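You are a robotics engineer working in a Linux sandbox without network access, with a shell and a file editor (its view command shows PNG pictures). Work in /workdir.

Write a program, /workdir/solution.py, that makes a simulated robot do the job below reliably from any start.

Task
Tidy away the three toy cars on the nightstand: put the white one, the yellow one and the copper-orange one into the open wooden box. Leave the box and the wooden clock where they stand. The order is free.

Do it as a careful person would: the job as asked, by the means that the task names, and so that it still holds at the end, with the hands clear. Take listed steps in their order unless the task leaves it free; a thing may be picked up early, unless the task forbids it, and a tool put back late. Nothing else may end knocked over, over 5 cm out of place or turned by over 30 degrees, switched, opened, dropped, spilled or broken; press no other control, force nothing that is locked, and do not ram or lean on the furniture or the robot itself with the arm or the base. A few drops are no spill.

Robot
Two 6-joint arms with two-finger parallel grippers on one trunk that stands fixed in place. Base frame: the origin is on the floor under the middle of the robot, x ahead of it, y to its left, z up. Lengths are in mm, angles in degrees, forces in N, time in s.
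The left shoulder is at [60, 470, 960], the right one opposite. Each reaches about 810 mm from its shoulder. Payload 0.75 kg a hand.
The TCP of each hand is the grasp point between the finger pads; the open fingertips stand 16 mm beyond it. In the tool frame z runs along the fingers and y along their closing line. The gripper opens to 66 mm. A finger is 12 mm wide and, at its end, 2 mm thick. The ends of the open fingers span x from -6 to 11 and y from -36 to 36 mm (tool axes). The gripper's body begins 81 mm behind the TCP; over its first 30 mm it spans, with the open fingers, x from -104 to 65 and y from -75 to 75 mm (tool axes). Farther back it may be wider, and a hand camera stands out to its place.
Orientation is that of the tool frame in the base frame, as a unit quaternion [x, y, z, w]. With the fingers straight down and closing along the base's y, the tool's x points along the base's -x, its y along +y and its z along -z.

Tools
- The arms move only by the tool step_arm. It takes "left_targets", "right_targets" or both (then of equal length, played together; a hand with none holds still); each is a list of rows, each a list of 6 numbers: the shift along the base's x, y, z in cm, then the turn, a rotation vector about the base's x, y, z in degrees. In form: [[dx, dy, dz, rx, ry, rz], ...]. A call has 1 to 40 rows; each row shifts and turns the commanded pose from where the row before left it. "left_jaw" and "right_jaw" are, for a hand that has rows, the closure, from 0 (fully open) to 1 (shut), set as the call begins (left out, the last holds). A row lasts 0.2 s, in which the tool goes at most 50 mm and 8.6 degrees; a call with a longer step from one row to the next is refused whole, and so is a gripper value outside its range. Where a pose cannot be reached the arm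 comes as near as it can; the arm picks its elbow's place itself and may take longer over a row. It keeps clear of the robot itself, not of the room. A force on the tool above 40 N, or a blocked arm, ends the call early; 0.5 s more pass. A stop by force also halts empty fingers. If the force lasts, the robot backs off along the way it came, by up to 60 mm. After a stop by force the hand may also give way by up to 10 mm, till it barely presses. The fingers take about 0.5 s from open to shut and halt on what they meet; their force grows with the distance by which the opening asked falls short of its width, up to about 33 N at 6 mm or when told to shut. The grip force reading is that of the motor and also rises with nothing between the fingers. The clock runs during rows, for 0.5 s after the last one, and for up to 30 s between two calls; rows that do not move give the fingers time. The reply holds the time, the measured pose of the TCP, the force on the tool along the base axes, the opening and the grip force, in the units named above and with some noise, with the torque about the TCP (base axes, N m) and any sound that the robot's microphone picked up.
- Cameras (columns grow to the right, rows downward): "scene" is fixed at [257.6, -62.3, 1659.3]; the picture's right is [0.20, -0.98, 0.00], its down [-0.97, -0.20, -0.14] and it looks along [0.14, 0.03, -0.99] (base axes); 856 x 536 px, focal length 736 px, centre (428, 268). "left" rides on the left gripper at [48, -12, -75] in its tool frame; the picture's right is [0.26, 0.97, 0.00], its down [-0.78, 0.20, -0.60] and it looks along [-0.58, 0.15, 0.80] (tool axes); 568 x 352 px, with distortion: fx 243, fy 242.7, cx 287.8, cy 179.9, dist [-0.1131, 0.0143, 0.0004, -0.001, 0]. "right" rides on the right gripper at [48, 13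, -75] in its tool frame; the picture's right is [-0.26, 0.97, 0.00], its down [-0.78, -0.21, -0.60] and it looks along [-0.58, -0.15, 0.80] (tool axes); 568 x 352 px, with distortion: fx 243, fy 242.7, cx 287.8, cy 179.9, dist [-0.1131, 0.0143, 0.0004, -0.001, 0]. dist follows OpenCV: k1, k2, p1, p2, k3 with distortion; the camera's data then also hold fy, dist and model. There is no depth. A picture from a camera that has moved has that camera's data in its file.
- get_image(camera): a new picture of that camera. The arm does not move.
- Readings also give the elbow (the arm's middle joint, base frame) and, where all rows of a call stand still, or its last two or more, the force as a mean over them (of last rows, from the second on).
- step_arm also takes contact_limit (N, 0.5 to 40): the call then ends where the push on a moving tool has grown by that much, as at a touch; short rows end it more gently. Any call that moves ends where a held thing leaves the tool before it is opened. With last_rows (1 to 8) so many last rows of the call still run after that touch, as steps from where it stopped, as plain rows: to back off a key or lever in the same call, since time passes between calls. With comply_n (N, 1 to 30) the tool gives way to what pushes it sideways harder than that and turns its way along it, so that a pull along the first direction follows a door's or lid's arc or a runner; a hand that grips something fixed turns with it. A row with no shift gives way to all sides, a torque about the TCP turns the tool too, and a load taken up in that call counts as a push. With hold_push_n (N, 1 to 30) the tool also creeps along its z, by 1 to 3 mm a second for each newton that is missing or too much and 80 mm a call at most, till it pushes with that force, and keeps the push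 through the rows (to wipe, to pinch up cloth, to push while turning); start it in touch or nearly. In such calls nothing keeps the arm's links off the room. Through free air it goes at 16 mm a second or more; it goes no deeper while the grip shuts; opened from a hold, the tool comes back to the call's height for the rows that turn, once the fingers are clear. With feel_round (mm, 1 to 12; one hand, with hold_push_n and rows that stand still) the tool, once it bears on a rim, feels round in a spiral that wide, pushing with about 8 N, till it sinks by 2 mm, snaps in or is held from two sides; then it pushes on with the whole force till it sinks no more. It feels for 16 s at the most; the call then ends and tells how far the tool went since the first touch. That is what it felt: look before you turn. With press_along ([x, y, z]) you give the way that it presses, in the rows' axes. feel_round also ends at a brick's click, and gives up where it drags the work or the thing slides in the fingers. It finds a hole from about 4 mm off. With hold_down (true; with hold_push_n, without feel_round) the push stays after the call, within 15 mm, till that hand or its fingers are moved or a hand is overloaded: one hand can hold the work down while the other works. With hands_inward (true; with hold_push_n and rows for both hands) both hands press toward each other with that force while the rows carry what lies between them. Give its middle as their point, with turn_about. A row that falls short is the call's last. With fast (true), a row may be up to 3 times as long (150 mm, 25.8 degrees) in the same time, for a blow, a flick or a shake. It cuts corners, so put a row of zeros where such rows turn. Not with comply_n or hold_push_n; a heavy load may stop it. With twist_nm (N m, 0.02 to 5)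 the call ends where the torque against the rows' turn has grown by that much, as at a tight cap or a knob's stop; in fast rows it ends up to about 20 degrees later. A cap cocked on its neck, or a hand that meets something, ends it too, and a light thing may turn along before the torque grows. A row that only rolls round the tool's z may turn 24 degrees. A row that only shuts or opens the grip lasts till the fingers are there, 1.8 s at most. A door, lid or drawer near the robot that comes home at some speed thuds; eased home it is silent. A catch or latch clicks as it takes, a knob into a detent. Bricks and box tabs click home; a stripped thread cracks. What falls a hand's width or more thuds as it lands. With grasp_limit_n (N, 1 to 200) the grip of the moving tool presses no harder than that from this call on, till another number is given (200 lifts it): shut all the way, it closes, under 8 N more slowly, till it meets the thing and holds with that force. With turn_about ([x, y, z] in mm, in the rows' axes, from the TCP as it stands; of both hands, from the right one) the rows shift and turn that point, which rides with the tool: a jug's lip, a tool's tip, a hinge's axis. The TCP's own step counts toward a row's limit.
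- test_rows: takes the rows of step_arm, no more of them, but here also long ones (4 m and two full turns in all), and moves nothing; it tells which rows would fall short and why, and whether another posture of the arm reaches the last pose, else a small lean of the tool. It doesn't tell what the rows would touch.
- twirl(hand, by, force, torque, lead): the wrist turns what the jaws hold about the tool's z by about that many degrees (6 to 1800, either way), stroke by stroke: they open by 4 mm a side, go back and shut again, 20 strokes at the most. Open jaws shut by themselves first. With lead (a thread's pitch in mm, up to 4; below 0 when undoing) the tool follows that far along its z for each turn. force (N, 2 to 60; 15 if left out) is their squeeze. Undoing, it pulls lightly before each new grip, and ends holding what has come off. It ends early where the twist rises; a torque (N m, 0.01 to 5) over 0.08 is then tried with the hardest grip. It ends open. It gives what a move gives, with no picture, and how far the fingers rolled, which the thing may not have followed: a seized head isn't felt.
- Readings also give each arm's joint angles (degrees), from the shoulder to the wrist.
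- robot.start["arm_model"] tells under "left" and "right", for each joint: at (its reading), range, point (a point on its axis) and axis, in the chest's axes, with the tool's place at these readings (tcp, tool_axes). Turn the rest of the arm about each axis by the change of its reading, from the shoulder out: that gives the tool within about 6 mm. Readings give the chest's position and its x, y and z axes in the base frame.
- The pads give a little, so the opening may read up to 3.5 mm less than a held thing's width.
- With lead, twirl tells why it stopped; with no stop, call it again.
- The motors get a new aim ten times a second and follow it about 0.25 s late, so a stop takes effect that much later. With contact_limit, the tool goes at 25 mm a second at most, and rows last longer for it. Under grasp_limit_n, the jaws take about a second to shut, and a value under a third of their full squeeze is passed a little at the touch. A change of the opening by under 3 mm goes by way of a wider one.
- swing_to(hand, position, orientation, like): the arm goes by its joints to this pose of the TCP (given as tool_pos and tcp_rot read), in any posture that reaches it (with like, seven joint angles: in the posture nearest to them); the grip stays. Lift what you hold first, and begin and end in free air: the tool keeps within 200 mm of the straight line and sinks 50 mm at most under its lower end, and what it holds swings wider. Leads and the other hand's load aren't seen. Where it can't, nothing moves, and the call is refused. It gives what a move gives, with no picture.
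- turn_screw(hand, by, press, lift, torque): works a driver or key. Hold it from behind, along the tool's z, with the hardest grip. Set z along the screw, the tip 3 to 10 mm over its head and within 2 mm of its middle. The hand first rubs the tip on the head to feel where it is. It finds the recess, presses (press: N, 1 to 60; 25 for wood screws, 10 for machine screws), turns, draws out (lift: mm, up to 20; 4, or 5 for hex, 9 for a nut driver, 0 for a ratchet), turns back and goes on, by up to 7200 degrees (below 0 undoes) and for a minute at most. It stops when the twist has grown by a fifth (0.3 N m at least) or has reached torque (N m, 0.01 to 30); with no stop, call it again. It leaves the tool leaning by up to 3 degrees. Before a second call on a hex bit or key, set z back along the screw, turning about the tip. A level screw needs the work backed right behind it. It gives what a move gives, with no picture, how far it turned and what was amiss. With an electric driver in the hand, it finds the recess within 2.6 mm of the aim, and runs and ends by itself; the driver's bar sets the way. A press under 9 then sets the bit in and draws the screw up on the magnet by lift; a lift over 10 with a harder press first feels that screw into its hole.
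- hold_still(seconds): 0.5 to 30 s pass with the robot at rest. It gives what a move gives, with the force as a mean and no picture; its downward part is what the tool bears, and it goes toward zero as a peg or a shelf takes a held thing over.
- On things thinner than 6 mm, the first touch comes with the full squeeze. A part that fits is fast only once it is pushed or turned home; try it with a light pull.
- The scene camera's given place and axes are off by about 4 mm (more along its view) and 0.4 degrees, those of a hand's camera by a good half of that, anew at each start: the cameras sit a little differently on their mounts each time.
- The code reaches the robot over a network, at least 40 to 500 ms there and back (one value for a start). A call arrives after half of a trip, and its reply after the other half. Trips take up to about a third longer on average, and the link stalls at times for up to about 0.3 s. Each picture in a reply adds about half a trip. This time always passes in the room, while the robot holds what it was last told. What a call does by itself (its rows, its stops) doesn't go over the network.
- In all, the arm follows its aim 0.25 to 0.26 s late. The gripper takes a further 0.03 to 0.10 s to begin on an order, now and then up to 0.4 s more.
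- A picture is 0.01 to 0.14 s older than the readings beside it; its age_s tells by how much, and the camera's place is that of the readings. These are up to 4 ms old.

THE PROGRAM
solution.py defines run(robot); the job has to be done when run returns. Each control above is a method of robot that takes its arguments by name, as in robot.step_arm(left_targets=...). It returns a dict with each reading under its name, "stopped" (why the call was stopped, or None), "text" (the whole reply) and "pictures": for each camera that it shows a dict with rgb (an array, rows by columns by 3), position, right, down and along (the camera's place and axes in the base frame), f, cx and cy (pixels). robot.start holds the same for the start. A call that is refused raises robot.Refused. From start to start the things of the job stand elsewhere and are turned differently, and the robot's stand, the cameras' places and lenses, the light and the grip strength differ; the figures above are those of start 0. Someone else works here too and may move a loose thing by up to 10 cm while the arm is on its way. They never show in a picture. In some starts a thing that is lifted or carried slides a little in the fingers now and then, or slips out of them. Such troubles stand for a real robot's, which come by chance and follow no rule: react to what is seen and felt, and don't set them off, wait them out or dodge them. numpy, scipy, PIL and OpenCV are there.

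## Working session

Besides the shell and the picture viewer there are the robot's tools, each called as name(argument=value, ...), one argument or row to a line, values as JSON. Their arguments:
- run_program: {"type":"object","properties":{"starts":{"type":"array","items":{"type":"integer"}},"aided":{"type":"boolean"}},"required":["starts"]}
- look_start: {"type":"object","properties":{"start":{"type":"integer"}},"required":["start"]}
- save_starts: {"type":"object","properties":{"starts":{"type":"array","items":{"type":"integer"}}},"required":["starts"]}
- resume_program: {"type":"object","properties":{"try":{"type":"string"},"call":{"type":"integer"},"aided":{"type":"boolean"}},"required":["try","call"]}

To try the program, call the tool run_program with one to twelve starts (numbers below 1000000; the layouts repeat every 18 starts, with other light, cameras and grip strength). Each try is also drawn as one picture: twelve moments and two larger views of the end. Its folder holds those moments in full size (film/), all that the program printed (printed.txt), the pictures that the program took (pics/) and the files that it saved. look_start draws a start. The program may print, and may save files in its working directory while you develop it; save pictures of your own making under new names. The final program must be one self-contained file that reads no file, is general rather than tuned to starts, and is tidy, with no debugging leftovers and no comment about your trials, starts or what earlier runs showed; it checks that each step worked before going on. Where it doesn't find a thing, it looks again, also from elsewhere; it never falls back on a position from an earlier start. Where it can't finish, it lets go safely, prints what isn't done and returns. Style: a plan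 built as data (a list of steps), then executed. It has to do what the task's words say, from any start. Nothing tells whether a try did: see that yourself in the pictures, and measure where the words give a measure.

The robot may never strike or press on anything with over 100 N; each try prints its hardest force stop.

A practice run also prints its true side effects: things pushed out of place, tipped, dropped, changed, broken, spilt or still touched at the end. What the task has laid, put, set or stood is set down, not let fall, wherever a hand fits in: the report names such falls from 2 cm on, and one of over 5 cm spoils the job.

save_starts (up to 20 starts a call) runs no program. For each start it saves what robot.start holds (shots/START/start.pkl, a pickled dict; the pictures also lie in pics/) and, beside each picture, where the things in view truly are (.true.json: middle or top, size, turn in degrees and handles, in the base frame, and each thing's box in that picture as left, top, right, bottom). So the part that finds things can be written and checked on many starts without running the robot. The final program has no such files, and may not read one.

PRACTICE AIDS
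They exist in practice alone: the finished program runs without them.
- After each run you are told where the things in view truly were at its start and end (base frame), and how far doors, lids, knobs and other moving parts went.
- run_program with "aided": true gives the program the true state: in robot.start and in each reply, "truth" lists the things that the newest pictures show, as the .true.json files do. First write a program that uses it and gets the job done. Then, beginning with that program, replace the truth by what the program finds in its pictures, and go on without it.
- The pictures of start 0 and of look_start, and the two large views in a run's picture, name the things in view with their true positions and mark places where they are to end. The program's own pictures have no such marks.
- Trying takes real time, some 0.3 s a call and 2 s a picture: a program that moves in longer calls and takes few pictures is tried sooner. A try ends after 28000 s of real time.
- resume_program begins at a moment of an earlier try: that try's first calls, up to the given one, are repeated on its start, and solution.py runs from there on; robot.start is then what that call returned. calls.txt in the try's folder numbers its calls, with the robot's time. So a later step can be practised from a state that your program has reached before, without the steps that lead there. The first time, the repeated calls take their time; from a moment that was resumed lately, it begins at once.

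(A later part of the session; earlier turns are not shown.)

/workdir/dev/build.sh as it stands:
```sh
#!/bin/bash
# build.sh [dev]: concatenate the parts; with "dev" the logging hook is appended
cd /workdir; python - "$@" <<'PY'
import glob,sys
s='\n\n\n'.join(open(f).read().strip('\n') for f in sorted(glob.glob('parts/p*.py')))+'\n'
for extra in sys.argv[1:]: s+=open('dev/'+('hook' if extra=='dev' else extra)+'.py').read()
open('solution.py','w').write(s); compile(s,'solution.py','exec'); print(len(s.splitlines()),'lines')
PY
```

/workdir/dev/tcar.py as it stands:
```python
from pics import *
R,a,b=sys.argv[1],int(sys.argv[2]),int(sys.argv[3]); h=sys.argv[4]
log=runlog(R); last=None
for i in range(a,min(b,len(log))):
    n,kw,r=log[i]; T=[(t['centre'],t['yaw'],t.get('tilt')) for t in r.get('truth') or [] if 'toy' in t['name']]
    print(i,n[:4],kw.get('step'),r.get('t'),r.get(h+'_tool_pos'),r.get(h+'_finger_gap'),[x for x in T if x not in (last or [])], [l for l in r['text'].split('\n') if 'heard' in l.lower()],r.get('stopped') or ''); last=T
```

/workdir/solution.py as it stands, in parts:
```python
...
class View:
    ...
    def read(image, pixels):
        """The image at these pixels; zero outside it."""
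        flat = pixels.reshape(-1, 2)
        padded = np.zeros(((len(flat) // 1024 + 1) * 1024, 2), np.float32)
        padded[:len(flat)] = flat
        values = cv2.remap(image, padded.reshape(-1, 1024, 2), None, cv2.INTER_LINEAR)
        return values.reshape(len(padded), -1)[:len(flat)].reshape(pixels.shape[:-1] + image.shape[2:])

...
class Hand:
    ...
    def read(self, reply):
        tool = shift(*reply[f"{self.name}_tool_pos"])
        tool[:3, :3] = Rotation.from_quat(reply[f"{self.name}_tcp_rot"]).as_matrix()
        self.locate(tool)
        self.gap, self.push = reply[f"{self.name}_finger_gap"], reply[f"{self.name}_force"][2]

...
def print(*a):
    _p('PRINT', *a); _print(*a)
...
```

```bash
cd /workdir; sed -n 275,322p parts/p6.py; cd dev; export OMP_NUM_THREADS=1 OPENBLAS_NUM_THREADS=1; python tcar.py 21:109 97 110 right; ./tr.sh 021_start109 200 | tail -40
```

```text
            raise Hitch(f"the {name} car is not where it should be")
        pose, _ = settle_car(view, world, name, pose, roll, [2, 2, 4, 1.5], [0.7], 0.5)
        pose = self.calibrate(hand, view, name, pose, strokes_along(rectangle(CAR[[1, 1]], 0), 100))
        self.note_car(name, standing(*pose[:3, 3], yaw_of(pose)), roll)
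        return world.cars[name]

    def sight_load(self, hand, view, skews=(0,)):
        """See how the held car sits in the fingers, and mask it; tells whether it was seen."""
        sags = (0, 14) if hand.gap < CABIN_GAP else (0,)
        guesses = [hand.tool @ hand.load @ standing(0, 0, -sag, skew) for sag, skew in product(sags, skews)]
        pose, score = surest([settle_car(view, self.world, hand.car, guess, self.world.rolls[hand.car],
                                         [7, 1, 4, 3, 10], (2.5, 1.4, 0.8), FAINT_GROUND) for guess in guesses])
        if score > HELD_CAR:
            hand.load = inverse(hand.tool) @ pose
        view.cover(place(hand.tool @ hand.load, combinations(*[(-half - 2, half + 2) for half in CAR])))
        return score > SURE_CAR

    def sight_box(self, hand, view):
        """See from close by where the box is, if enough of it is in view, and where the cars in it are."""
        world = self.world
        strokes = shown_strokes(view, world.box, BOX_STROKES)
        if len(strokes) >= 50:
            pose = settle_box(view, world.box, loose=True)
            if rim_score(view, pose) > SURE_RIM:
                self.calibrate(hand, view, "box", pose, strokes[::len(strokes) // 10])
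                world.move_box(settle_box(view, world.box, loose=False))
            elif self.doubted_box is None or apart(world.box, self.doubted_box) > 20:
                self.doubted_box = world.box
                raise Hitch("the box is not where it should be")
        for name in world.boxed_cars():
            pose, score = find_cars(view, world, [name], world.box, BOX_INSIDE, world.rolls[name])[name]
            if score > CLEAR_CAR:
                world.cars[name] = pose

    # -- looking

    def find_room(self):
        self.room_known = False
        self.world, score = find_room(self.view("scene"))
        self.room_known = score > SURE_ROOM

    def park(self, hand):
        """Draw an arm in beside its shoulder, where it hides little of the nightstand."""
        outward = np.sign(hand.arm.shoulder[1])
        postures = combinations(outward * np.arange(-20, 41, 10), (-15, -30), [125], [0], [75], (-90, 0, 90))
        middles, radii = hand.arm.balls(postures, OPEN)
        eye = np.array(self.robot.start["pictures"]["scene"]["position"])
        shadows = eye + (middles - eye) * ((eye[2] - TOP) / (eye[2] - middles[..., 2:]))
97 step grip 307.7 [352.3, -7.6, 703.9] 49.6 [([353.0, -10.0, 703.0], -10.0, 0), ([444.0, 5.0, 703.0], -77.0, 0), ([382.0, -256.0, 711.0], 21.0, 0)] [] 
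98 step grip 308.7 [351.9, -8.2, 704.0] 49.6 [] [] 
99 step grip 309.7 [351.7, -7.9, 704.6] 49.6 [] [] 
100 step grip 311.5 [353.0, -6.4, 706.4] 26.6 [([355.0, -4.0, 703.0], -10.0, 0)] [] 
101 step lift 313.1 [353.3, -4.6, 726.8] 26.6 [([355.0, -2.0, 724.0], -10.0, 1)] [] 
102 step carry 318.9 [369.2, -23.9, 800.7] 26.6 [([373.0, -19.0, 799.0], 61.0, 30)] [] 
103 step carry 321.6 [352.0, -127.1, 808.3] 0.0 [([429.0, 371.0, 19.0], 20.0, 108)] ['heard: thud'] stopped in row 10 (right hand): the held thing left the tool; the commanded pose is now the measured one
104 hold carry 323.2 [352.1, -125.6, 808.3] 0.0 [([436.0, 364.0, 8.0], 49.0, 178)] [] 
105 step park 328.4 [352.9, -420.3, 828.5] 0.0 [] [] 
106 step park 331.9 [328.0, -509.6, 873.4] 0.0 [] [] 
107 step park 335.3 [307.2, -561.5, 917.6] 0.0 [] [] 
108 step park 338.7 [270.8, -590.3, 961.0] 0.0 [] [] 
109 get_ look None None None [] [] 
[298 1027s]  cars r120 w (294,-114,701|3) err(-69,43|-17) 0.25;
[298 1027s]  cars r240 w (329,-111,701|-159) err(-34,46|1) 0.32;
[306 1062s]  cars r0 w (300,-120,701|-27) err(-63,37|-47) 0.26;
[306 1062s]  cars r180 w (322,-495,701|12) err(-60,-239|-9) 0.32;
[306 1062s]  cars r90 w (327,-492,701|-2) err(-55,-236|-23) 0.38;
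[306 1062s]  cars r270 w (662,-171,701|-94) err(280,85|65) 0.45;
[306 1062s]  cars r120 w (324,-491,701|6) err(-58,-235|-15) 0.45;
[306 1062s]  cars r240 w (324,-490,701|-177) err(-58,-234|-18) 0.38;
[313 1095s]  cars r0 w (300,-400,701|-52) err(-82,-144|-73) 0.27;
[313 1095s]  cars r180 w (279,-465,701|-62) err(-103,-209|-83) 0.48;
[313 1095s]  cars r90 w (290,-148,701|100) err(-73,9|80) 0.14;
[313 1095s]  cars r270 w (292,-145,701|-76) err(-71,12|84) 0.13;
[313 1095s]  cars r120 w (282,-469,701|-58) err(-100,-213|-79) 0.34;
[313 1095s]  cars r240 w (415,-10,701|10) err(52,147|-10) 0.40;
[318 1123s]  cars r0 w (639,-148,701|-175) err(276,9|-15) 0.28;
[318 1123s]  cars r180 w (348,-35,701|-67) err(-15,122|-87) 0.35;
[318 1123s]  cars r90 w (468,-259,701|109) err(86,-3|88) 0.24;
[318 1123s]  cars r270 w (468,-259,701|-76) err(86,-3|83) 0.25;
[318 1123s]  cars r120 w (355,-46,701|170) err(-8,111|-30) 0.19;
[318 1123s]  cars r240 w (418,-74,701|24) err(55,83|4) 0.13;
[327 1162s]  cars r0 w (423,29,701|5) err(60,186|-15) 0.29;
[327 1162s]  cars r180 w (438,27,701|-2) err(75,184|-22) 0.38;
[327 1162s]  cars r90 w (438,29,701|-178) err(75,186|-18) 0.32;
[327 1162s]  cars r270 w (420,28,701|6) err(57,185|-14) 0.31;
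[327 1162s]  cars r120 w (420,24,701|179) err(57,181|-21) 0.39;
[327 1162s]  cars r240 w (438,25,701|-2) err(75,182|-22) 0.39;
[334 1197s]  cars r0 w (283,-230,701|-92) err(-99,26|67) 0.28;
[334 1197s]  cars r180 w (288,-212,701|113) err(-75,-55|-87) 0.40;
[334 1197s]  cars r90 w (423,-284,709|24) err(41,-28|3) 0.25;
[334 1197s]  cars r270 w (368,-134,709|52) err(5,23|32) 0.34;
[334 1197s]  cars r120 w (326,-491,701|-7) err(-56,-235|-28) 0.28;
[334 1197s]  cars r240 w (410,-494,701|-180) err(28,-238|-21) 0.33;
[340 1226s]  cars r0 w (473,-292,701|180) err(91,-36|-21) 0.30;
[340 1226s]  cars r180 w (295,-12,701|89) err(-68,145|69) 0.42;
[340 1226s]  cars r90 w (414,11,701|-169) err(51,168|-9) 0.32;
[340 1226s]  cars r270 w (428,-297,709|-161) err(46,-41|-2) 0.28;
[340 1226s]  cars r120 w (415,9,701|-173) err(52,166|-13) 0.42;
[340 1226s]  cars r240 w (415,9,701|8) err(52,166|-12) 0.45;
[342 1246s] MOVE None
[342 1246s] PRINT Not done. Cars not seen in the box: white.
```

```bash
cd /workdir; cat parts/p5.py
```

```text
# ---------------------------------------------------------------- keeping clear

LAMP_OUTLINE = np.array([(0, 1005), (97, 1005), (158, 1148), (37, 1450)], float)        # radius, z
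WALL = (shift(STAND[0] + 510), np.array([500.0, 3000.0, 3000.0]))                       # in the nightstand's axes
BEDPOST = (shift(130, -STAND[1] - 185), np.array([70.0, 80.0, 3000.0]))
CAR_BALLS = combinations((-23, -8, 8, 23), [0], [0], [CAR[1]])
MM_PER_DEGREE = np.array([8.0, 8.0, 6.0, 2.5, 3.5, 1.2])
RISKY_ROUTE, RISKY_LANDING = 0.8, 2.4        # the greatest risks that are taken


def lamp_distance(points):
    radius, height = length(points[..., :2]), points[..., 2]
    squared, inside = np.inf, True
    for (r, z), (dr, dz) in zip(LAMP_OUTLINE.tolist(), np.diff(LAMP_OUTLINE, axis=0).tolist()):
        along = np.clip(((radius - r) * dr + (height - z) * dz) / (dr * dr + dz * dz), 0, 1)
        squared = np.minimum(squared, (radius - r - along * dr) ** 2 + (height - z - along * dz) ** 2)
        inside = inside & ((radius - r) * dz < (height - z) * dr)
    return np.where(inside, -1, 1) * np.sqrt(squared)


def box_distance(points):
    """Signed distance from the walls of the box."""
    beside = block_distance(points, BOX - BOX_WALL / 2)
    return block_distance(np.stack([beside, points[..., 2]], -1), (BOX_WALL / 2, BOX_HEIGHT))


def spline_matrix(samples):
    """Turns ten knots into so many samples of a smooth curve from the first knot to the last."""
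    return BSpline(np.clip(np.arange(-3, 11), 0, 7), np.eye(10), 3)(np.linspace(0, 7, samples))


class Space:
    """The room as one arm has to mind it. A risk is near 0 in free air and about 1 at a touch.

    Each obstacle is a pose, a signed distance in its axes, and the mm over which its risk fades.
    """

    def __init__(self, world, arm, other_arm_balls, without=None, failures=()):
        self.world, self.arm, self.failures = world, arm, failures
        back_strip = world.stand @ shift(STAND[0] - 70), (70, STAND[1], 2 * CLOCK[2])
        blocks = [(shift(*arm.drift) @ DESK[0], DESK[1], 8)]
        blocks += [(*(back_strip if world.clock is None else (world.clock, CLOCK)), 9)]
        blocks += [(world.stand @ pose, half, 10) for pose, half in (WALL, BEDPOST)]
        blocks += [(pose, CAR, 3) for name, pose in world.cars.items() if name != without]
        self.obstacles = [(world.lamp, lamp_distance, 11)] + [(world.box, box_distance, 5)] * (world.box is not None)
        self.obstacles += [(pose, partial(block_distance, half=half), fade) for pose, half, fade in blocks]
        balls = [*zip(*other_arm_balls), *[(arm.shoulder + height * UP, 78) for height in (-70, 15)]]
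        self.obstacles += [(shift(*middle), lambda points, radius=radius: length(points) - radius, 10)
                           for middle, radius in balls]

    def ball_risk(self, middles, radii, airborne, caution=1.0):
        """The risk of sets of balls; the airborne ones among them have to clear the ground as well."""
        def square(distance, fade):
            return np.exp(np.clip(2 * (radii - distance) / (fade * caution), -30, 60)).sum(-1)

        squares = square(np.where(airborne, middles[..., 2] - self.world.ground(middles), np.inf), 6)
        centres = middles.mean(-2)
        extent = (length(middles - centres[..., None, :]) + radii).max(-1)
        for pose, distance, fade in self.obstacles:
            near = distance(local(pose, centres)) < extent + 6 * fade * caution
            squares[near] += square(distance(local(pose, middles[near])), fade)
        return np.sqrt(squares)

    def risk(self, joints, gap, load=None, landing=False, caution=1.0):
        """The risk of postures; load is the pose of a held car in the tool's axes."""
        forearm, tool = self.arm.links(joints)
        hand = hand_balls(gap)
        parts = [(tool, hand[:FINGER_BALLS], not landing), (tool, hand[FINGER_BALLS:], True),
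                 (forearm, FOREARM_BALLS, True)]
        risk = np.exp(np.minimum(-1.8 - joint_room(joints), 30))
        if load is not None:
            parts.append((tool @ load, CAR_BALLS, not landing))
            risk += 0.2 * expit(block_distance(local(self.world.stand, tool[..., :3, 3]), STAND) / 15)
        return risk + np.sqrt(sum(self.ball_risk(place(pose, balls[:, :3]), balls[:, 3], airborne, caution) ** 2
                                  for pose, balls, airborne in parts))

    def rate(self, stages, gap, loads=None):
        """The greatest risk along each of many short moves near the ground, given as poses for each stage.

        A move counts as riskier if its first stage is near a posture that has failed.
        """
        joints = self.arm.joints(np.array(stages)).reshape(len(stages), -1, 6)
        risks = np.where(joint_room(joints).min(0) > 0, 0.0, np.inf)
        for stage in joints:
            left = np.flatnonzero(np.isfinite(risks))
            for some in np.array_split(left, 1 + len(left) // 1000):
                load = None if loads is None else loads[some]
                risks[some] = np.maximum(risks[some], self.risk(stage[some], gap, load, landing=True))
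            risks[risks > RISKY_LANDING] = np.inf
        for failure in self.failures:
            risks += 0.25 * np.exp(-(length((joints[0] - failure) * MM_PER_DEGREE) / 60) ** 2)
        return risks.reshape(stages[0].shape[:-2])

    def raised(self, tools, height, lean):
        """The tool higher up, and leaning so that the wrist comes down toward the shoulder."""
        x, y, z = np.moveaxis(tools[..., :3, 3], -1, 0)
        bearing = np.degrees(np.arctan2(y - self.arm.shoulder[1], x - self.arm.shoulder[0]))
        return standing(x, y, z + height, bearing) @ turn(1, -lean) @ turn(2, -bearing) @ shift(-x, -y, -z) @ tools

    def seeds(self, start, goal):
        """Rough ways between two postures as ten knots each: straight, or by raised and drawn-in postures."""
        def via(joints, height, lean):
            found = self.arm.joints(self.raised(self.arm.tool(joints), height, lean))
            return np.clip(joints + wrap(found - joints), JOINT_LOW, JOINT_HIGH)

        ways = [(0, 0), (50, 10), (90, 10), (90, 30), (-90, 20)]
        seeds = [np.linspace(start, goal, 10)]
        for first, second, drawn_in in product(ways, ways, (0, 1)):
            ends = via(start, *first), via(goal, *second)
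            middle = np.mean(ends, 0) + drawn_in * np.array([0, -20, 25, 0, 0, 0])
            corners = np.column_stack([start, ends[0], middle, ends[1], goal])
            seeds.append(np.column_stack([np.interp(range(10), (0, 2, 4.5, 7, 9), joint) for joint in corners]))
        return np.array(seeds)

    def route(self, start, goal, gap, load=None, landing=False):
        """The clearest smooth path of postures, and whether it is clear enough."""
        def toll(joints):
            return np.log1p(self.risk(joints, gap, load, landing, caution=1.4))

        def cost(free, span):
            knots = np.vstack([start * MM_PER_DEGREE, free.reshape(-1, 6), goal * MM_PER_DEGREE])
            tolls = toll((spline @ knots + probes) / MM_PER_DEGREE)
            steps, stiffness = np.diff(knots, axis=0), 0.03 * (len(knots) - 1) / span
            slope = span * spline.T @ ((tolls[1:] - tolls[0]).T / 0.05) / len(spline)
            slope = slope[1:-1] - 2 * stiffness * np.diff(steps, axis=0)
            return span * tolls[0].mean() + stiffness * (steps ** 2).sum(), slope.ravel()

        spline, probes, seeds = spline_matrix(40), 0.05 * np.eye(7, 6, -1)[:, None], self.seeds(start, goal)
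        spans = length(np.diff(seeds, axis=1) * MM_PER_DEGREE).sum(1) + 20
        least = 1.1 * self.risk(np.array([start, goal]), gap, load, landing).max()
        found = []
        for index in np.argsort(spans * (toll(spline @ seeds).mean(1) + 0.03))[[0, 2, 6, 14]]:
            fit = minimize(cost, (seeds[index, 1:-1] * MM_PER_DEGREE).ravel(), (spans[index],), "L-BFGS-B", jac=True,
                           options={"maxfun": 70})
            path = spline_matrix(160) @ np.vstack([start, fit.x.reshape(-1, 6) / MM_PER_DEGREE, goal])
            found.append((self.risk(path, gap, load, landing).max(), path))
            if found[-1][0] < max(0.25, least):
                break
        peak, path = min(found, key=lambda entry: entry[0])
        return path, peak < max(RISKY_ROUTE, least)


# ---------------------------------------------------------------- choosing where to take and leave a car

GRIP_POINT = 8.0                             # where on the fingers a car is held, as z of the tool
CAR_END = 27.0                               # a car that is towed is pinched this far from its middle
PICK_GAP, REST_GAP, RELEASE_GAP = 50.0, 33.0, 39.0
STANDOFF = 60.0                              # the hand looks at a car from this far back
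HOVER = 85.0                                 # and at the box from this far above the set-down
TILTS = np.arange(-50.0, 51.0, 5.0)
BEST_TILT = -10.0                            # the hand's camera looks down the more steeply, the lower the tilt
RELAY_COST, TOW_COST, TOO_COSTLY = 0.15, 1.7, 5.0


def gripping(points, yaw, tilt, roll, gap):
    """Poses of the tool whose fingers straddle these points of the ground, the lowest tip touching it."""
    lean = turn(2, yaw) @ turn(0, roll) @ turn(1, -tilt) @ FINGERS_DOWN @ shift(0, 0, -GRIP_POINT)
    lowest = place(lean, combinations((-6, 6), (-gap / 2, gap / 2), [FINGER_TIP]))[..., 2].min(-1)
    return shift(points[..., 0], points[..., 1], points[..., 2] - lowest) @ lean


def load_at(tilt):
    """The pose, in the tool's axes, of a car that was gripped at this tilt."""
    return inverse(gripping(np.zeros(3), 0.0, tilt, 0.0, 0.0)) @ shift(0, 0, CAR[2])


def tilt_and_offset(load):
    """The tilt at which a held car is level, and how it is slid and turned from where load_at has it."""
    tilt = np.degrees(np.arctan(-load[2, 0] / load[0, 0]))
    offset = inverse(load_at(tilt)) @ load
    return tilt, standing(offset[0, 3], 0, 0, wrap(yaw_of(offset), 180))


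def footing(cars):
    """The points of the ground under cars at these poses."""
    return cars[..., :3, 3] - CAR[2] * UP


def pitch_cost(degrees):
    """The cost of setting a car down with one end so much lower than the other."""
    return 0.03 * (degrees / 10) ** 2 + 0.01 * (degrees / 10) ** 4


def approach_cost(space, tools, tilt):
    stages = [tools @ shift(0, 0, -back) for back in (0, STANDOFF / 2, STANDOFF)]
    return space.rate(stages, PICK_GAP) + 0.06 * ((tilt - BEST_TILT) / 45) ** 2


def grips(space, car, overhang=0.0):
    """Poses of the tool that take this car, and their costs; the first axis runs over TILTS.

    The car's middle lies ahead of the fingers by overhang.
    """
    flip, skew, roll = combinations((0, 180), np.arange(-30, 31, 5), np.arange(-15, 16, 5)).T
    points = footing(car @ turn(2, flip) @ shift(-overhang))
    tools = gripping(points, yaw_of(car) + flip + skew, TILTS[:, None], roll, PICK_GAP)
    awkward = 0.1 * (skew / 15) ** 2 + 0.6 * (skew / 30) ** 4 + 0.2 * (roll / 10) ** 2 + 0.3 * (roll / 15) ** 4
    return tools, approach_cost(space, tools, TILTS[:, None]) + awkward


@dataclass
class Rests:
    """Ways to set a car down: where it will stand, the tool there and above it, its tilt, and the cost."""
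    spots: np.ndarray
    tools: np.ndarray
    hovers: np.ndarray
    tilts: np.ndarray
    costs: np.ndarray

    def __getitem__(self, which):
        return Rests(*(values[which] for values in vars(self).values()))

    def costs_after(self, tilt):
        """The costs for a car that was gripped at this tilt, or at each of several."""
        return self.costs + pitch_cost(self.tilts - np.asarray(tilt)[..., None])


def rests_in_box(space, offset):
    """Ways to set a car down in the box: a random search that keeps the best one of each kind."""
    def rated(rows):
        x, y, yaw, tilt, roll, lean = rows.T
        spots = space.world.box @ standing(x, y, BOX_FLOOR + CAR[2], yaw)
        tools = gripping(footing(spots @ inverse(offset)), yaw_of(spots) - yaw_of(offset), tilt, roll, REST_GAP)
        stages = [space.raised(tools, HOVER * part, lean * part ** 1.5) for part in (0.05, 1, 0.35, 0.7)]
        costs = space.rate(stages, REST_GAP, load_at(tilt) @ offset) + 1.5 * pitch_cost(roll) + 0.02 * (lean / 30) ** 2
        return Rests(spots, tools, stages[1], tilt, costs)

    low, high = np.array([-42, -85, -180, -50, -22, -10]), np.array([42, 85, 180, 50, 22, 45])
    random = np.random.default_rng(0)
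    rows = random.uniform(0.8 * low, 0.8 * high, (12000, 6)) * (1, 1, 1.25, 1.25, 1, 1)
    for spread in (1.0, 0.7, 0.5, 0.3, 0.0):
        rests = rated(rows)
        order = np.argsort(rests.costs)[:np.isfinite(rests.costs).sum()]
        kept = order[np.sort(np.unique(rows[order, :4] // (20, 14, 20, 25), axis=0, return_index=True)[1])[:700]]
        varied = np.repeat(rows[kept], 5, 0) + spread * random.normal(0, (7, 9, 12, 8, 7, 10), (5 * len(kept), 6))
        varied[:, 2] = wrap(varied[:, 2])
        rows = np.vstack([rows[kept], np.clip(varied, low, high)])
    return rests[kept]


def crowding(spots, later, to_come):
    """For each spot in the box: what it adds to the cost of the cars to come, which have the later rests."""
    later = later[np.argsort(later.costs)[:400]]
    if not to_come or not len(spots) or not len(later.spots):
        return 0.0
    outline = np.vstack([combinations((-36, -18, 0, 18, 36), (-14, 14), [0]), combinations((-9, 9), (-24, 24), [0])])
    points = place(later.spots, outline)

    def costs_beside(cars):
        gaps = np.array([block_distance(local(car, points), CAR[:2]).min(-1) for car in cars])
        return later.costs + np.where(gaps > 0, 1.5 * np.exp(-np.abs(gaps) / 3), 9.0)

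    costs = costs_beside(spots)
    if to_come > 1:
        second = np.argsort(costs, axis=1)[:, :48:3]
        third = np.maximum(costs[:, None], costs_beside(later.spots)[second]).min(-1)
        costs = np.take_along_axis(costs, second, 1) + third
    return costs.min(1) - costs.min()


def box_rests(spaces, to_come, offset=np.eye(4)):
    """For each hand, ways to set a car down in the box, with the cost of the room that it takes."""
    options = {hand: rests_in_box(space, offset) for hand, space in spaces.items()}
    joined = Rests(*map(np.concatenate, zip(*(vars(rests).values() for rests in options.values()))))
    joined.costs = joined.costs + crowding(joined.spots, joined, to_come)
    owners = np.repeat(list(options), [len(rests.costs) for rests in options.values()])
    return {hand: joined[owners == hand] for hand in options}


def relay_rests(spaces, in_box):
    """For each hand, ways to set a car down on the nightstand, at the cost of boxing it from there."""
    some_space = next(iter(spaces.values()))
    world = some_space.world
    points = world.on_stand(25, -45)
    spots = world.parked(points[~world.in_box(points)][:, None], np.arange(0, 180, 20)).reshape(-1, 4, 4)
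    spots = spots[some_space.ball_risk(place(spots, CAR_BALLS[:, :3]), CAR_BALLS[:, 3], False, 2.0) < 0.15]
    some_tilts = TILTS[::2]
    spots = np.tile(np.array([spots, spots @ turn(2, 180)]), (len(some_tilts), 1, 1, 1, 1))
    tilts = np.broadcast_to(some_tilts[:, None, None], spots.shape[:3])
    tools = gripping(footing(spots), yaw_of(spots), tilts, 0.0, PICK_GAP)
    costs = {hand: approach_cost(space, tools, tilts) for hand, space in spaces.items()}
    choices = [in_box]
    for _ in range(2):
        onward = np.min([costs[hand] + rests.costs_after(some_tilts).min(1, initial=np.inf)[:, None, None]
                         for choice in choices for hand, rests in choice.items()], (0, 1, 2))
        totals = {hand: costs[hand] + onward + RELAY_COST for hand in spaces}
        choices.append({hand: Rests(spots, tools, tools @ shift(0, 0, -STANDOFF), tilts, total)[np.isfinite(total)]
                        for hand, total in totals.items()})
    return choices[-1]


@dataclass
class Move:
    """One car taken by one hand and set down in the box or, to be taken again, on the nightstand."""
    cost: float
    car: str
    hand: str
    tilt: float
    grip: np.ndarray
    rest: Rests
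    overhang: float = 0.0                    # not zero for a car that is pinched at an axle and towed


def cost_of(move):
    return np.inf if move is None else move.cost


def best_move(grip_options, rest_options):
    """The cheapest move, from grips for each car and hand and from rests for each hand; or None."""
    moves = []
    for (car, hand), (tools, costs) in grip_options.items():
        rests = rest_options[hand]
        totals = costs.min(1)[:, None] + rests.costs_after(TILTS)
        if (totals < TOO_COSTLY).any():
            take, leave = np.unravel_index(totals.argmin(), totals.shape)
            moves.append(Move(totals.min(), car, hand, TILTS[take], tools[take, costs[take].argmin()], rests[leave]))
    return min(moves, key=cost_of, default=None)


def towing(tools, loads, spots):
    """Poses of the tool, stage by stage, that draw a held car just above the ground to a spot."""
    cars = tools @ loads
    way, turned = (spots - cars)[..., :3, 3] * (1, 1, 0), wrap(yaw_of(spots) - yaw_of(cars), 180)
    about_car = shift(*-cars[..., :3, 3].T) @ tools
    return [standing(*(cars[..., :3, 3] + part * way + 7 * UP).T, part * turned) @ about_car
            for part in np.linspace(0, 1, 7)]


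def best_tow(space, car, overhang):
    """The cheapest way to pinch a car at one end and tow it nearer, to where its middle can be gripped."""
    world, random = space.world, np.random.default_rng(0)
    tools, costs = grips(space, world.cars[car], overhang)
    chosen = np.unravel_index(random.choice(np.argsort(costs, None)[:40], 8000), costs.shape)
    tools, costs, tilts = tools[chosen], costs[chosen], TILTS[chosen[0]]
    loads = load_at(tilts) @ shift(overhang)
    x, y, turned = random.uniform(-1, 1, (3, len(tools))) * [[90], [90], [50]]
    spots = world.parked((shift(x, y) @ tools @ loads)[:, :3, 3], yaw_of(tools @ loads) + turned)
    stages = towing(tools, loads, spots)
    hovers = stages[-1] @ shift(0, 0, -STANDOFF)
    costs += space.rate([*stages, hovers], REST_GAP, loads) + 0.1 * (turned / 50) ** 2
    costs += approach_cost(space, gripping(footing(spots), yaw_of(spots), tilts, 0.0, PICK_GAP), tilts)
    costs += TOW_COST + 0.002 * (length(spots[:, :3, 3] - space.arm.shoulder) - 700)
    costs += np.exp(3 + block_distance(local(world.stand, spots[:, :3, 3]), STAND) / 10)
    best = costs.argmin()
    rest = Rests(spots, stages[-1], hovers, tilts, costs)[best]
    return Move(costs[best], car, space.arm.name, tilts[best], tools[best], rest, overhang)
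```

```bash
cd /workdir/dev && ./build.sh && cd .. && awk 'length>120' solution.py | wc -l && grep -n -i -E "open\(|pickle|truth|trial|start [0-9]|debug|TODO|import os|import sys|print\(" solution.py; python - <<'E'
import ast,re
src=open('/workdir/solution.py').read()
t=ast.parse(src)
names=set()
for n in ast.walk(t):
    if isinstance(n,(ast.FunctionDef,ast.ClassDef)): names.add(n.name)
for n in t.body:
    if isinstance(n,ast.Assign):
        for tg in n.targets:
            for x in ast.walk(tg):
                if isinstance(x,ast.Name): names.add(x.id)
    if isinstance(n,(ast.Import,ast.ImportFrom)):
        for a in n.names: names.add(a.asname or a.name)
for nm in sorted(names):
    c=len(re.findall(r'\b'+re.escape(nm)+r'\b',src))
    if c<2: print('unused',nm)
E
```

```text
1742 lines
0
1719:        print(f"Trouble: {hitch}")
1742:    print(f"Not done. Cars not seen in the box: {', '.join(left)}." if left else "All three cars are in the box.")
unused __getitem__
unused run
```

```bash
cd /workdir; cat parts/p3.py parts/p4.py
```

```text
# ---------------------------------------------------------------- pictures

CHANNEL_WEIGHT = np.array([1.0, 4.0, 2.5], np.float32)


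def blurred(image, sigma):
    return cv2.GaussianBlur(image, (0, 0), sigma)


class View:
    """One picture with its camera, and a mask of the pixels that nothing near the lens covers."""

    def __init__(self, picture):
        self.pose = np.eye(4)
        self.pose[:3] = np.column_stack([picture[key] for key in ("right", "down", "along", "position")])
        self.focal = np.array([picture["f"], picture.get("fy", picture["f"])])
        self.centre = np.array([picture["cx"], picture["cy"]])
        self.dist = np.array(picture.get("dist", np.zeros(5)), float)
        red, green, blue = np.moveaxis(np.log(picture["rgb"].astype(np.float32) + 8), -1, 0)
        self.colour = np.dstack([(red + green + blue) / 3, red - green, green - blue])
        self.clear = np.ones(red.shape, np.float32)
        self.wood = None
        self.edge_maps, self.moment_maps = {}, {}

    @property
    def eye(self):
        return self.pose[:3, 3]

    def pixels(self, points):
        seen = local(self.pose, points).astype(np.float32)
        depth = np.maximum(seen[..., 2], 1)
        x, y = np.clip(seen[..., 0] / depth, -3, 3), np.clip(seen[..., 1] / depth, -3, 3)
        if self.dist.any():
            k1, k2, p1, p2, k3 = self.dist.tolist()
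            r2 = x * x + y * y
            gain = 1 + r2 * (k1 + r2 * (k2 + r2 * k3))
            x, y = (x * gain + 2 * p1 * x * y + p2 * (r2 + 2 * x * x),
                    y * gain + 2 * p2 * x * y + p1 * (r2 + 2 * y * y))
        return (np.stack([x, y], -1) * self.focal + self.centre).astype(np.float32)

    def scale(self, point):
        """Pixels for one mm at this point."""
        return self.focal[0] / max(local(self.pose, point)[2], 20)

    def sees(self, points):
        return (self.read(self.clear, self.pixels(points)) > 0.99) & (local(self.pose, points)[..., 2] > 20)

    @staticmethod
    def read(image, pixels):
        """The image at these pixels; zero outside it."""
        flat = pixels.reshape(-1, 2)
        padded = np.zeros(((len(flat) // 1024 + 1) * 1024, 2), np.float32)
        padded[:len(flat)] = flat
        values = cv2.remap(image, padded.reshape(-1, 1024, 2), None, cv2.INTER_LINEAR)
        return values.reshape(len(padded), -1)[:len(flat)].reshape(pixels.shape[:-1] + image.shape[2:])

    def cover(self, points):
        """Mask what the convex hull of these points hides."""
        cv2.fillConvexPoly(self.clear, cv2.convexHull(self.pixels(points).round().astype(np.int32)), 0)
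        self.edge_maps, self.moment_maps = {}, {}

    def cover_line(self, ends, width):
        a, b = (self.pixels(ends) * 16).round().astype(int).tolist()
        cv2.line(self.clear, a, b, 0, max(round(width * self.scale(ends[0])), 1), shift=4)
        self.edge_maps, self.moment_maps = {}, {}

    def cover_balls(self, middles, radii):
        corners = unit(combinations([-1, 0, 1], [-1, 0, 1], [-1, 0, 1]))
        for middle, radius in zip(middles, radii):
            if local(self.pose, middle)[2] > radius:
                self.cover(middle + radius * corners)

    def moments(self, blur):
        """For each pixel its blurred colour, the square of that, and 1; zeros where it is masked."""
        blur = round(max(blur, 0.4) * 3) / 3
        if blur not in self.moment_maps:
            clear = self.clear[..., None]
            colour = blurred((self.colour - self.wood) * CHANNEL_WEIGHT * clear, blur)
            colour /= blurred(self.clear, blur)[..., None] + 1e-3
            self.moment_maps[blur] = np.dstack([colour, length(colour) ** 2, clear]) * clear
        return self.moment_maps[blur]

    def edges(self, blur):
        """The direction of the edges about each pixel, as a vector at twice their angle."""
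        if not self.edge_maps:
            smooth = blurred(self.colour, 0.9) * CHANNEL_WEIGHT
            across, down = (cv2.Sobel(smooth, cv2.CV_32F, *order, scale=1 / 8) for order in ((1, 0), (0, 1)))
            power = (across ** 2 + down ** 2).sum(-1)
            doubled = np.dstack([(down ** 2 - across ** 2).sum(-1), -2 * (across * down).sum(-1)])
            weight = self.clear / (np.sqrt(power) + 1e-6) / (np.sqrt(power) + 0.05)
            self.edge_maps[0] = doubled * weight[..., None]
        if blur not in self.edge_maps:
            self.edge_maps[blur] = blurred(self.edge_maps[0], blur) - blurred(self.edge_maps[0], 3 * blur + 5)
        return self.edge_maps[blur]

    def edge_fit(self, poses, strokes, blur):
        """For each pose, how well the short strokes (k x 2 x 3) of a model lie on edges of the picture."""
        edges, scores = self.edges(round(max(blur, 0.6), 1)), []
        for some in np.array_split(poses, 1 + len(poses) * len(strokes) // 100000):
            ends = self.pixels(place(some, strokes.reshape(-1, 3))).reshape(len(some), -1, 2, 2)
            found = self.read(edges, (ends[:, :, 0] + ends[:, :, 1]) / 2)
            u, v = np.moveaxis(ends[:, :, 1] - ends[:, :, 0], -1, 0)
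            agree = (found[..., 0] * (u * u - v * v) + found[..., 1] * 2 * u * v) / (u * u + v * v + 1e-9)
            scores.append(agree.mean(1))
        return np.concatenate(scores)


def strokes_along(corners, spacing, closed=True):
    """Cut a line through these corners into strokes."""
    corners = np.array(corners, float)
    strokes = []
    for a, b in list(zip(corners, np.roll(corners, -1, 0)))[:None if closed else -1]:
        marks = np.linspace(a, b, max(round(length(b - a) / spacing), 1) + 1)
        strokes.append(np.stack([marks[:-1], marks[1:]], 1))
    return np.concatenate(strokes)


def rectangle(half, z):
    return np.array([(sx * half[0], sy * half[1], z) for sx, sy in ((1, 1), (-1, 1), (-1, -1), (1, -1))], float)


def block_strokes(half, low, high, spacing):
    rings = rectangle(half, low), rectangle(half, high)
    return np.concatenate([strokes_along(ring, spacing) for ring in rings]
                          + [strokes_along(pair, spacing, False) for pair in zip(*rings)])


def in_sight(view, pose, strokes, solids):
    """The strokes that the thing's own solids do not hide."""
    eye = local(pose, view.eye)
    rays = strokes.mean(1) - eye
    return strokes[cast(solids, eye, unit(rays))[0] > length(rays) - 2]


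def lamp_strokes(spacing):
    wire = np.column_stack([LAMP_WIRE[:, 0], np.zeros(len(LAMP_WIRE)), LAMP_WIRE[:, 1]])
    loop = strokes_along(wire, spacing, False).reshape(-1, 3)
    return place(turn(2, np.arange(LAMP_LOOPS) * 360 / LAMP_LOOPS), loop).reshape(-1, 2, 3)


# ---------------------------------------------------------------- finding the things

def car_solids():
    """The painted, the dark and the bright parts of a car, about its middle, nose along x."""
    def discs(radius, ys):
        ring = [(radius * np.cos(angle), radius * np.sin(angle) - 4) for angle in np.arange(8) * np.pi / 4]
        return [solid([(axle + x, side * y, z) for x, z in ring for y in ys])
                for axle in (-AXLE, AXLE) for side in (1, -1)]

    profile = [(-36, -4.5), (36, -4.5), (36, 0.5), (12, 3), (-36, 3)]
    painted = [solid([(x, y, z) for x, z in profile for y in (-10.5, 10.5)]),
               block((-11.5, 11.5), (-14, 14), (-4.5, 0.5)),
               block((-12.5, 4.5), (-9, 9), (9, 10)),
               block((-36, -30), (-13, 13), (5.5, 7))]
    cabin = solid([*product((-18.5, 12.5), (-8, 8), [3]), *product((-12.5, 4.5), (-8.5, 8.5), [9.2])])
    return painted, [cabin, *discs(6, (11, 14))], discs(3.7, (13, 14.1))


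CAR_PAINTED, CAR_DARK, CAR_BRIGHT = car_solids()
BOX_INSIDE = BOX - BOX_WALL
BOX_SOLIDS = ([block((side * BOX_INSIDE[0], side * BOX[0]), (-BOX[1], BOX[1]), (0, BOX_HEIGHT)) for side in (-1, 1)]
              + [block((-BOX[0], BOX[0]), (side * BOX_INSIDE[1], side * BOX[1]), (0, BOX_HEIGHT)) for side in (-1, 1)]
              + [block((-BOX[0], BOX[0]), (-BOX[1], BOX[1]), (0, BOX_FLOOR))])
BOX_STROKES = np.vstack([block_strokes(BOX, 0, BOX_HEIGHT, 7), block_strokes(BOX_INSIDE, BOX_FLOOR, BOX_HEIGHT, 7)])
BOX_RIMS = [np.concatenate([strokes_along(np.roll(rectangle(half, BOX_HEIGHT), side, 0)[:2], 7, False)
                            for half in (BOX, BOX_INSIDE)]) for side in range(4)]


@dataclass
class World:
    """Where the things are. A thing that has not been found is None; such a car is left out."""
    lamp: np.ndarray
    stand: np.ndarray
    box: np.ndarray = None
    clock: np.ndarray = None
    cars: dict = field(default_factory=dict)
    rolls: dict = field(default_factory=dict)       # how far each car has rolled over from its pose

    def in_box(self, points):
        if self.box is None:
            return np.zeros(points.shape[:-1], bool)
        return block_distance(local(self.box, points)[..., :2], BOX_INSIDE) < 0

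    def ground(self, points):
        """The height of what a car at these points would stand on."""
        return TOP + BOX_FLOOR * self.in_box(points)

    def parked(self, points, yaw):
        """The poses of a car that stands at these points."""
        return standing(points[..., 0], points[..., 1], self.ground(points) + CAR[2], yaw)

    def move_box(self, pose):
        """Note a new pose of the box; the cars in it go along."""
        if self.box is not None:
            pose = facing(pose, self.box)
            self.cars |= {name: pose @ inverse(self.box) @ self.cars[name] for name in self.boxed_cars()}
        self.box = pose

    def boxed_cars(self):
        return [name for name, pose in self.cars.items() if self.in_box(pose[:3, 3])]

    def on_stand(self, step, rim):
        """A grid of points on the nightstand, which reaches beyond its edges by rim."""
        flat = combinations(*[np.arange(-half - rim, half + rim, step) for half in STAND], [0])
        return place(self.stand, flat)

    def shows(self, eye, points):
        """Which of these points neither the box nor the clock hides from this eye."""
        shown = np.ones(len(points), bool)
        for pose, solids in ((self.box, BOX_SOLIDS[:4]), (self.clock, [centred_block(CLOCK + 8)])):
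            if pose is not None:
                rays = local(pose, points) - local(pose, eye)
                shown &= cast(solids, local(pose, eye), unit(rays))[0] > length(rays) - 6
        return shown


def best_of(poses, scores, count, spacing):
    """The best poses, no two of them within spacing of each other."""
    scores, chosen = scores.copy(), []
    while len(chosen) < count and scores.max() > -np.inf:
        chosen.append(poses[scores.argmax()])
        scores[apart(poses, chosen[-1]) < spacing] = -np.inf
    return chosen


def surest(fits):
    """Of several fits, each of which ends in its score, the best."""
    return max(fits, key=lambda fit: fit[-1])


def nudged(pose, x, y, z, yaw, pitch=0.0, roll=0.0):
    return pose @ shift(x, y, z) @ turn(2, yaw) @ turn(1, pitch) @ turn(0, roll)


def settle(view, pose, strokes, spread, blurs, count=96, pull=0.0):
    """Fit a thing's strokes to the edges near this pose; blurs are in mm."""
    for blur in blurs:
        pixels = blur * view.scale(pose[:3, 3])
        row, score = maximise(lambda rows: view.edge_fit(nudged(pose, *rows.T), strokes, pixels), spread, count, pull)
        pose, spread = nudged(pose, *row), np.multiply(spread, 0.4)
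    return pose, score


def find_room(view):
    """The pendant by its wires and the nightstand below it by its outline."""
    x, y, phase = combinations(np.arange(250, 760, 9), np.arange(-450, 450, 9), np.arange(0, 360 / LAMP_LOOPS, 2.5)).T
    poses = standing(x, y, 0, phase)
    lower = lamp_strokes(110)
    lower = lower[(lower[:, :, 1:].min(1)[:, 1] < 1300) & (length(lower[:, 1] - lower[:, 0]) > 30)]
    outline = strokes_along(rectangle(STAND, 0), 12)
    found = []
    for lamp in best_of(poses, view.edge_fit(poses, lower, 4.0), 4, 25):
        lamp, lamp_score = settle(view, lamp, lamp_strokes(25), [5, 5, 0.1, 1.5], (3.5, 2.5))
        yaw, dx, dy = combinations(np.arange(-45, 45, 1.5), np.arange(-16, 17, 4), np.arange(-16, 17, 4)).T
        yaw += np.degrees(np.arctan2(lamp[1, 3], lamp[0, 3]))
        stands = standing(lamp[0, 3] + dx, lamp[1, 3] + dy, TOP, yaw) @ shift(*-LAMP_OVER_STAND)
        stand = stands[view.edge_fit(stands, outline[::2], 2.5).argmax()]
        stand, stand_score = settle(view, stand, outline, [2, 2, 0.1, 0.6], (2.0,))
        found.append((World(lamp, stand), lamp_score + 0.5 * stand_score))
    return surest(found)


def cover_lamp(view, lamp):
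    for ends in place(lamp, lamp_strokes(80).reshape(-1, 3)).reshape(-1, 2, 3):
        if local(view.pose, ends)[:, 2].min() > 30:
            view.cover_line(ends, 5)
    ring = place(turn(2, np.arange(0, 360, 20)), np.array([[37.0, 0, 0]]))[:, 0]
    for low, high in ((1170, 1245), (1435, 1460)):
        hub = place(lamp, np.vstack([ring + [0, 0, low], ring + [0, 0, high]]))
        if local(view.pose, hub)[:, 2].min() > 30:
            view.cover(hub)


def cover_fingers(view, tool, gap):
    for side, heights in product((-1, 1), ((FINGER_TIP + 2, -40), (-40, -54, -66))):
        corners = [(edge * (width + 1.5), side * (gap / 2 + y), z) for z in heights
                   for width, thick in [finger_section(z)] for edge in (-1, 1) for y in (-2, thick + 3)]
        view.cover(place(tool, np.array(corners)))


def wood_colour(view, world, known=None):
    """The colour of the nightstand's top in this picture, or the known one if too little of it shows."""
    points = world.on_stand(8, -15)
    if world.box is not None:
        eye = local(world.box, view.eye)
        points = points[cast(BOX_SOLIDS, eye, unit(local(world.box, points) - eye))[1] < 0]
    pixels = view.pixels(points[view.sees(points)])
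    if len(pixels) > 150:
        return np.median(view.read(view.colour, pixels), 0)
    return np.median(view.colour, (0, 1)) if known is None else known


def likeness(view, colour, tolerance):
    """For each pixel, from 0 to 1, how near its hue is to this colour's."""
    offset = (blurred(view.colour, 1.0)[..., 1:] - view.wood[1:] - colour) / tolerance
    return np.exp(-0.5 * (offset ** 2).sum(-1)).astype(np.float32)


def filling(view, image, poses, inside, outside):
    """For each pose, how much more the image holds at the inside points than at the outside ones."""
    image = np.dstack([image * view.clear, view.clear])

    def share(points):
        sums = view.read(image, view.pixels(place(poses, points))).sum(1)
        return sums[:, 0] / (sums[:, 1] + 0.15 * len(points))

    return share(inside) - share(outside)


def find_box(view, world):
    """The box anywhere on the nightstand, by its rim and its brown inside; with a score."""
    x, y, _ = world.on_stand(10, -45).T
    poses = standing(x[:, None], y[:, None], TOP, np.arange(0, 180, 6)).reshape(-1, 4, 4)
    brown = likeness(view, (0.10, 0.12), (0.05, 0.06))
    inside = combinations(np.linspace(-55, 55, 4), np.linspace(-97, 97, 6), [BOX_HEIGHT])
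    outside = strokes_along(rectangle(BOX + 25, BOX_HEIGHT / 2), 40)[:, 0]
    fill = filling(view, brown, poses, inside[::2], outside[::2])
    poses, fill = poses[fill > 0.4 * fill.max()], fill[fill > 0.4 * fill.max()]
    if not len(poses):
        return None, 0.0
    rim = strokes_along(rectangle(BOX - BOX_WALL / 2, BOX_HEIGHT), 16)
    found = []
    for pose in best_of(poses, view.edge_fit(poses, rim, 6 * view.scale(world.stand[:3, 3])) + 0.2 * fill, 4, 14):
        pose, score = settle(view, pose, in_sight(view, pose, BOX_STROKES, BOX_SOLIDS), [5, 5, 0.1, 3], (3.0, 1.5))
        found.append((pose, score + 0.2 * filling(view, brown, pose[None], inside, outside)[0]))
    return surest(found)


def shown_strokes(view, box, strokes):
    strokes = in_sight(view, box, strokes, BOX_SOLIDS)
    return strokes[view.sees(place(box, strokes.mean(1)))]


def settle_box(view, pose, loose):
    """Fit the box near this pose from close by; if loose, it may also be raised and tilted."""
    strokes = shown_strokes(view, pose, BOX_STROKES)
    middle = strokes.mean((0, 1))
    start, spread = pose @ shift(*middle), [4, 4, 3.5, 2, 2, 2] if loose else [3, 3, 0, 1]
    fits = [settle(view, start @ shift(x, y), strokes - middle, spread, (2.2, 1.0), pull=0.001)
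            for x, y in combinations(*[(-BOX_WALL, 0, BOX_WALL)] * 2)]
    return surest([(fit, score - (apart(fit, start) / 80) ** 2) for fit, score in fits])[0] @ shift(*-middle)


def rim_score(view, pose):
    """How well the worst of the box's rims that are in view lies on edges."""
    rims = [shown_strokes(view, pose, rim) for rim in BOX_RIMS]
    return min((view.edge_fit(pose[None], rim, 2.0)[0] for rim in rims if len(rim) > 12), default=0.0)


def clock_faces():
    """Points on the clock's front, sides and top, and the outward normal at each."""
    points, normals = [], []
    for axis, side in ((0, -1), (1, -1), (1, 1), (2, 1)):
        marks = [np.linspace(4 - half, half - 4, round(half / 9) + 1) for half in CLOCK]
        marks[axis] = [side * CLOCK[axis]]
        points.append(combinations(*marks))
        normals.append(np.tile(side * np.eye(3)[axis], (len(points[-1]), 1)))
    return np.vstack(points), np.vstack(normals)


def find_clock(view, world):
    """The clock anywhere on the nightstand, by its orange case, its tan dial and its edges; with a score."""
    def fill(poses, some=slice(None)):
        eyes = place(inverse(poses), view.eye[None])
        shown = np.maximum((unit(eyes - points[some]) * normals[some]).sum(-1), 0)
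        votes = view.read(colours, view.pixels(place(poses, points[some])))
        return 4 * (shown * np.where(on_dial[some], votes[..., 1], votes[..., 0])).mean(1)

    points, normals = clock_faces()
    on_dial = block_distance(points[:, 1:], CLOCK[1:]) < -9
    orange, tan = likeness(view, (0.23, 0.28), (0.06, 0.09)), likeness(view, (0.055, 0.22), (0.04, 0.07))
    colours = (2 * np.dstack([orange, np.maximum(orange, tan)]) - 1) * view.clear[..., None]
    x, y, _ = world.on_stand(10, -15).T
    poses = standing(x[:, None], y[:, None], TOP + CLOCK[2], yaw_of(world.stand) + np.arange(-30, 31, 15))
    poses, strokes, found = poses.reshape(-1, 4, 4), block_strokes(CLOCK[:2], -CLOCK[2], CLOCK[2], 8), []
    for pose in best_of(poses, fill(poses, slice(None, None, 3)), 5, 18):
        def score(rows):
            tries = nudged(pose, *rows.T)
            return fill(tries) + 0.5 * view.edge_fit(tries, edges, 2.5 * view.scale(pose[:3, 3]))

        edges = in_sight(view, pose, strokes, [centred_block(CLOCK)])
        row, best = maximise(score, [9, 9, 0, 6], count=96, pull=0.002)
        found.append((nudged(pose, *row), best))
    return surest(found)


# ---------------------------------------------------------------- finding the cars

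SURE_CAR = 0.45                              # the least score of a car that is found
PLAIN_CAR = 0.7                              # and of one that leaves no doubt which side of it is up
CAR_SURROUND = centred_block(CAR + (7, 6, 3))
# For each ground and paint, the colours of the five parts of a car's image: ground, top, flank, dark, bright.
LIVERIES = CHANNEL_WEIGHT * np.array([[(ground, paint, np.add(paint, (-0.22, 0, 0)), DARK, BRIGHT)
                                       for paint in PAINTS.values()] for ground in ((0, 0, 0), BOX_WOOD)], np.float32)
# The angles about its length at which a car can lie, and how much higher its middle is then.
LIES = {0: 0, 180: 0, 90: 4, 270: 4, 120: 3, 240: 3}


def level_grid(pose, half, step):
    """A grid of points in the xy plane of a pose, with a point at its origin."""
    xs, ys = (step * np.arange(-(size // step), size // step + 1) for size in half)
    return place(pose, combinations(xs, ys, [0])).reshape(len(xs), len(ys), 3)


def car_image(eye, pose, roll, grid):
    """Look at a car through a grid: the point met, in the pose's axes, and a flag for each of the five parts."""
    body = shift(0, 0, LIES[roll]) @ turn(0, roll)
    eye = local(pose @ body, eye)
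    rays = unit(local(pose @ body, grid.reshape(-1, 3)) - eye)
    reach, met, normal = cast(CAR_PAINTED + CAR_DARK + CAR_BRIGHT, eye, rays)
    unpainted = met - len(CAR_PAINTED)
    part = np.select([unpainted >= len(CAR_DARK), unpainted >= 0, met < 0, normal @ body[2, :3] > 0.5], [4, 3, 0, 1], 2)
    parts = (part[:, None] == np.arange(5)) & (cast([CAR_SURROUND], eye, rays)[1] == 0)[:, None]
    passing = np.clip(-(rays[:, 1:] @ eye[1:]) / (rays[:, 1:] ** 2).sum(1), length(eye) - 30, length(eye) + 30)
    return place(body, eye + rays * np.where(met < 0, passing, reach)[:, None]), parts.astype(np.float32)


def car_scores(sums, parts, boxed):
    """How well each paint correlates with each of many patches of a picture, from the sums of its moments
    over the five parts. A patch counts for less where it is faint or partly hidden.
    """
    shown = np.maximum(sums[..., 4].sum(1), 1e-3)[:, None, None]
    shares, colours = sums[..., 4] / shown[:, 0], sums[..., :3] / shown
    mean = colours.sum(1)
    common = np.tensordot(colours - shares[..., None] * mean[:, None], LIVERIES, ((1, 2), (2, 3)))
    own = np.tensordot(shares, length(LIVERIES) ** 2, (1, 2)) - length(np.tensordot(shares, LIVERIES, (1, 2))) ** 2
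    seen = sums[..., 3].sum(1)[:, None, None] / shown - length(mean)[:, None, None] ** 2
    own = np.maximum(own, 0.05)
    scores = common / np.sqrt(own * np.maximum(seen, 0.75 * own)) * np.minimum(shown / (0.8 * parts.sum()), 1) ** 0.45
    return scores[np.arange(len(sums)), np.asarray(boxed, int)]


def settle_car(view, world, name, pose, roll, spread, blurs, ground=1.0):
    """Fit a car near this pose; returns its pose and a score, which is zero if another paint fits better.

    The ground around the car counts with the given weight.
    """
    def scores(rows):
        seen = view.read(moments, view.pixels(place(nudged(pose, *rows.T), points)))
        return car_scores(unhidden.T @ seen, parts, world.in_box(pose[:3, 3]))

    paint = list(PAINTS).index(name)
    for blur in blurs:
        points, parts = car_image(view.eye, pose, roll, level_grid(pose, (56, 44), 0.8 + 0.8 * blur))
        points, parts = points[parts.any(1)], parts[parts.any(1)] * np.float32((ground, 1, 1, 1, 1))
        unhidden = parts * world.shows(view.eye, place(pose, points))[:, None]
        moments = view.moments(0.7 * blur * view.scale(pose[:3, 3]))
        row, score = maximise(lambda rows: scores(rows)[:, paint], spread, count=64, pull=0.003)
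        score *= scores(row[None]).argmax() == paint
        pose, spread = nudged(pose, *row), np.multiply(spread, 0.5)
    return pose, score


def find_cars(view, world, names, area, half, roll=0):
    """Search a rectangle of the nightstand for these cars, rolled over so far; returns a pose and a score for each."""
    step = 3.3
    grid = level_grid(area, np.add(half, 25), step)
    grid[..., 2] = world.ground(grid) + CAR[2]
    points, pixels = grid.reshape(-1, 3), view.pixels(grid)
    shown = (world.shows(view.eye, points) & (unit(view.eye - points)[:, 2] > 0.4)).reshape(grid.shape[:2])
    seen = view.sees(grid) & shown
    middle = grid[seen].mean(0) if seen.any() else area[:3, 3]
    plan = view.read(view.moments(1.3 * view.scale(middle)), pixels) * shown[..., None]
    possible = blurred(seen.astype(np.float32), 3).ravel() > 0.3
    possible &= block_distance(local(area, points), half) <= 0
    possible &= block_distance(local(world.stand, points), STAND) < 0
    if not possible.any():
        return {name: (None, 0.0) for name in names}
    points, frame = points[possible], standing(*middle, yaw_of(area))
    boxed, window, yaws, scores = world.in_box(points), level_grid(frame, (47, 47), step), np.arange(0, 360, 20), []
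    for yaw in yaws:
        parts = car_image(view.eye, frame @ turn(2, yaw), roll, window)[1]
        sums = [cv2.filter2D(plan, -1, part.reshape(window.shape[:2]), borderType=cv2.BORDER_CONSTANT)
                for part in parts.T]
        scores.append(car_scores(np.stack(sums, 2).reshape(-1, 5, 5)[possible], parts, boxed))
    found = {}
    for name in names:
        fits = np.array(scores)[..., list(PAINTS).index(name)]
        poses = standing(*points.T, yaw_of(area) + yaws[fits.argmax(0)])
        likely = fits.max(0) >= fits.max() - 0.15
        rough = [settle_car(view, world, name, pose @ turn(2, nose), roll, [4, 3, 0, 7], [2.5])
                 for pose in best_of(poses[likely], fits.max(0)[likely], 3, 25) for nose in (0, 180)]
        found[name] = settle_car(view, world, name, surest(rough)[0], roll, [1.5, 1.5, 0, 3], [1.0])
    return found


def seek_cars(view, world, names, area, half, upright=()):
    """The pose, roll and score of each of these cars that the picture shows. One that does not plainly stand
    on its wheels is also sought on its sides and roof, unless it is among the upright ones.
    """
    fits = {name: [] for name in names}
    for roll in LIES:
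        sought = [name for name in names if not roll or (name not in upright and fits[name][0][-1] < PLAIN_CAR)]
        for name, (pose, score) in find_cars(view, world, sought, area, half, roll).items() if sought else ():
            unexpected = roll not in (0, world.rolls.get(name))
            fits[name].append((pose, roll, score - 0.09 * unexpected))
    return {name: surest(some) for name, some in fits.items() if surest(some)[-1] > SURE_CAR}
```

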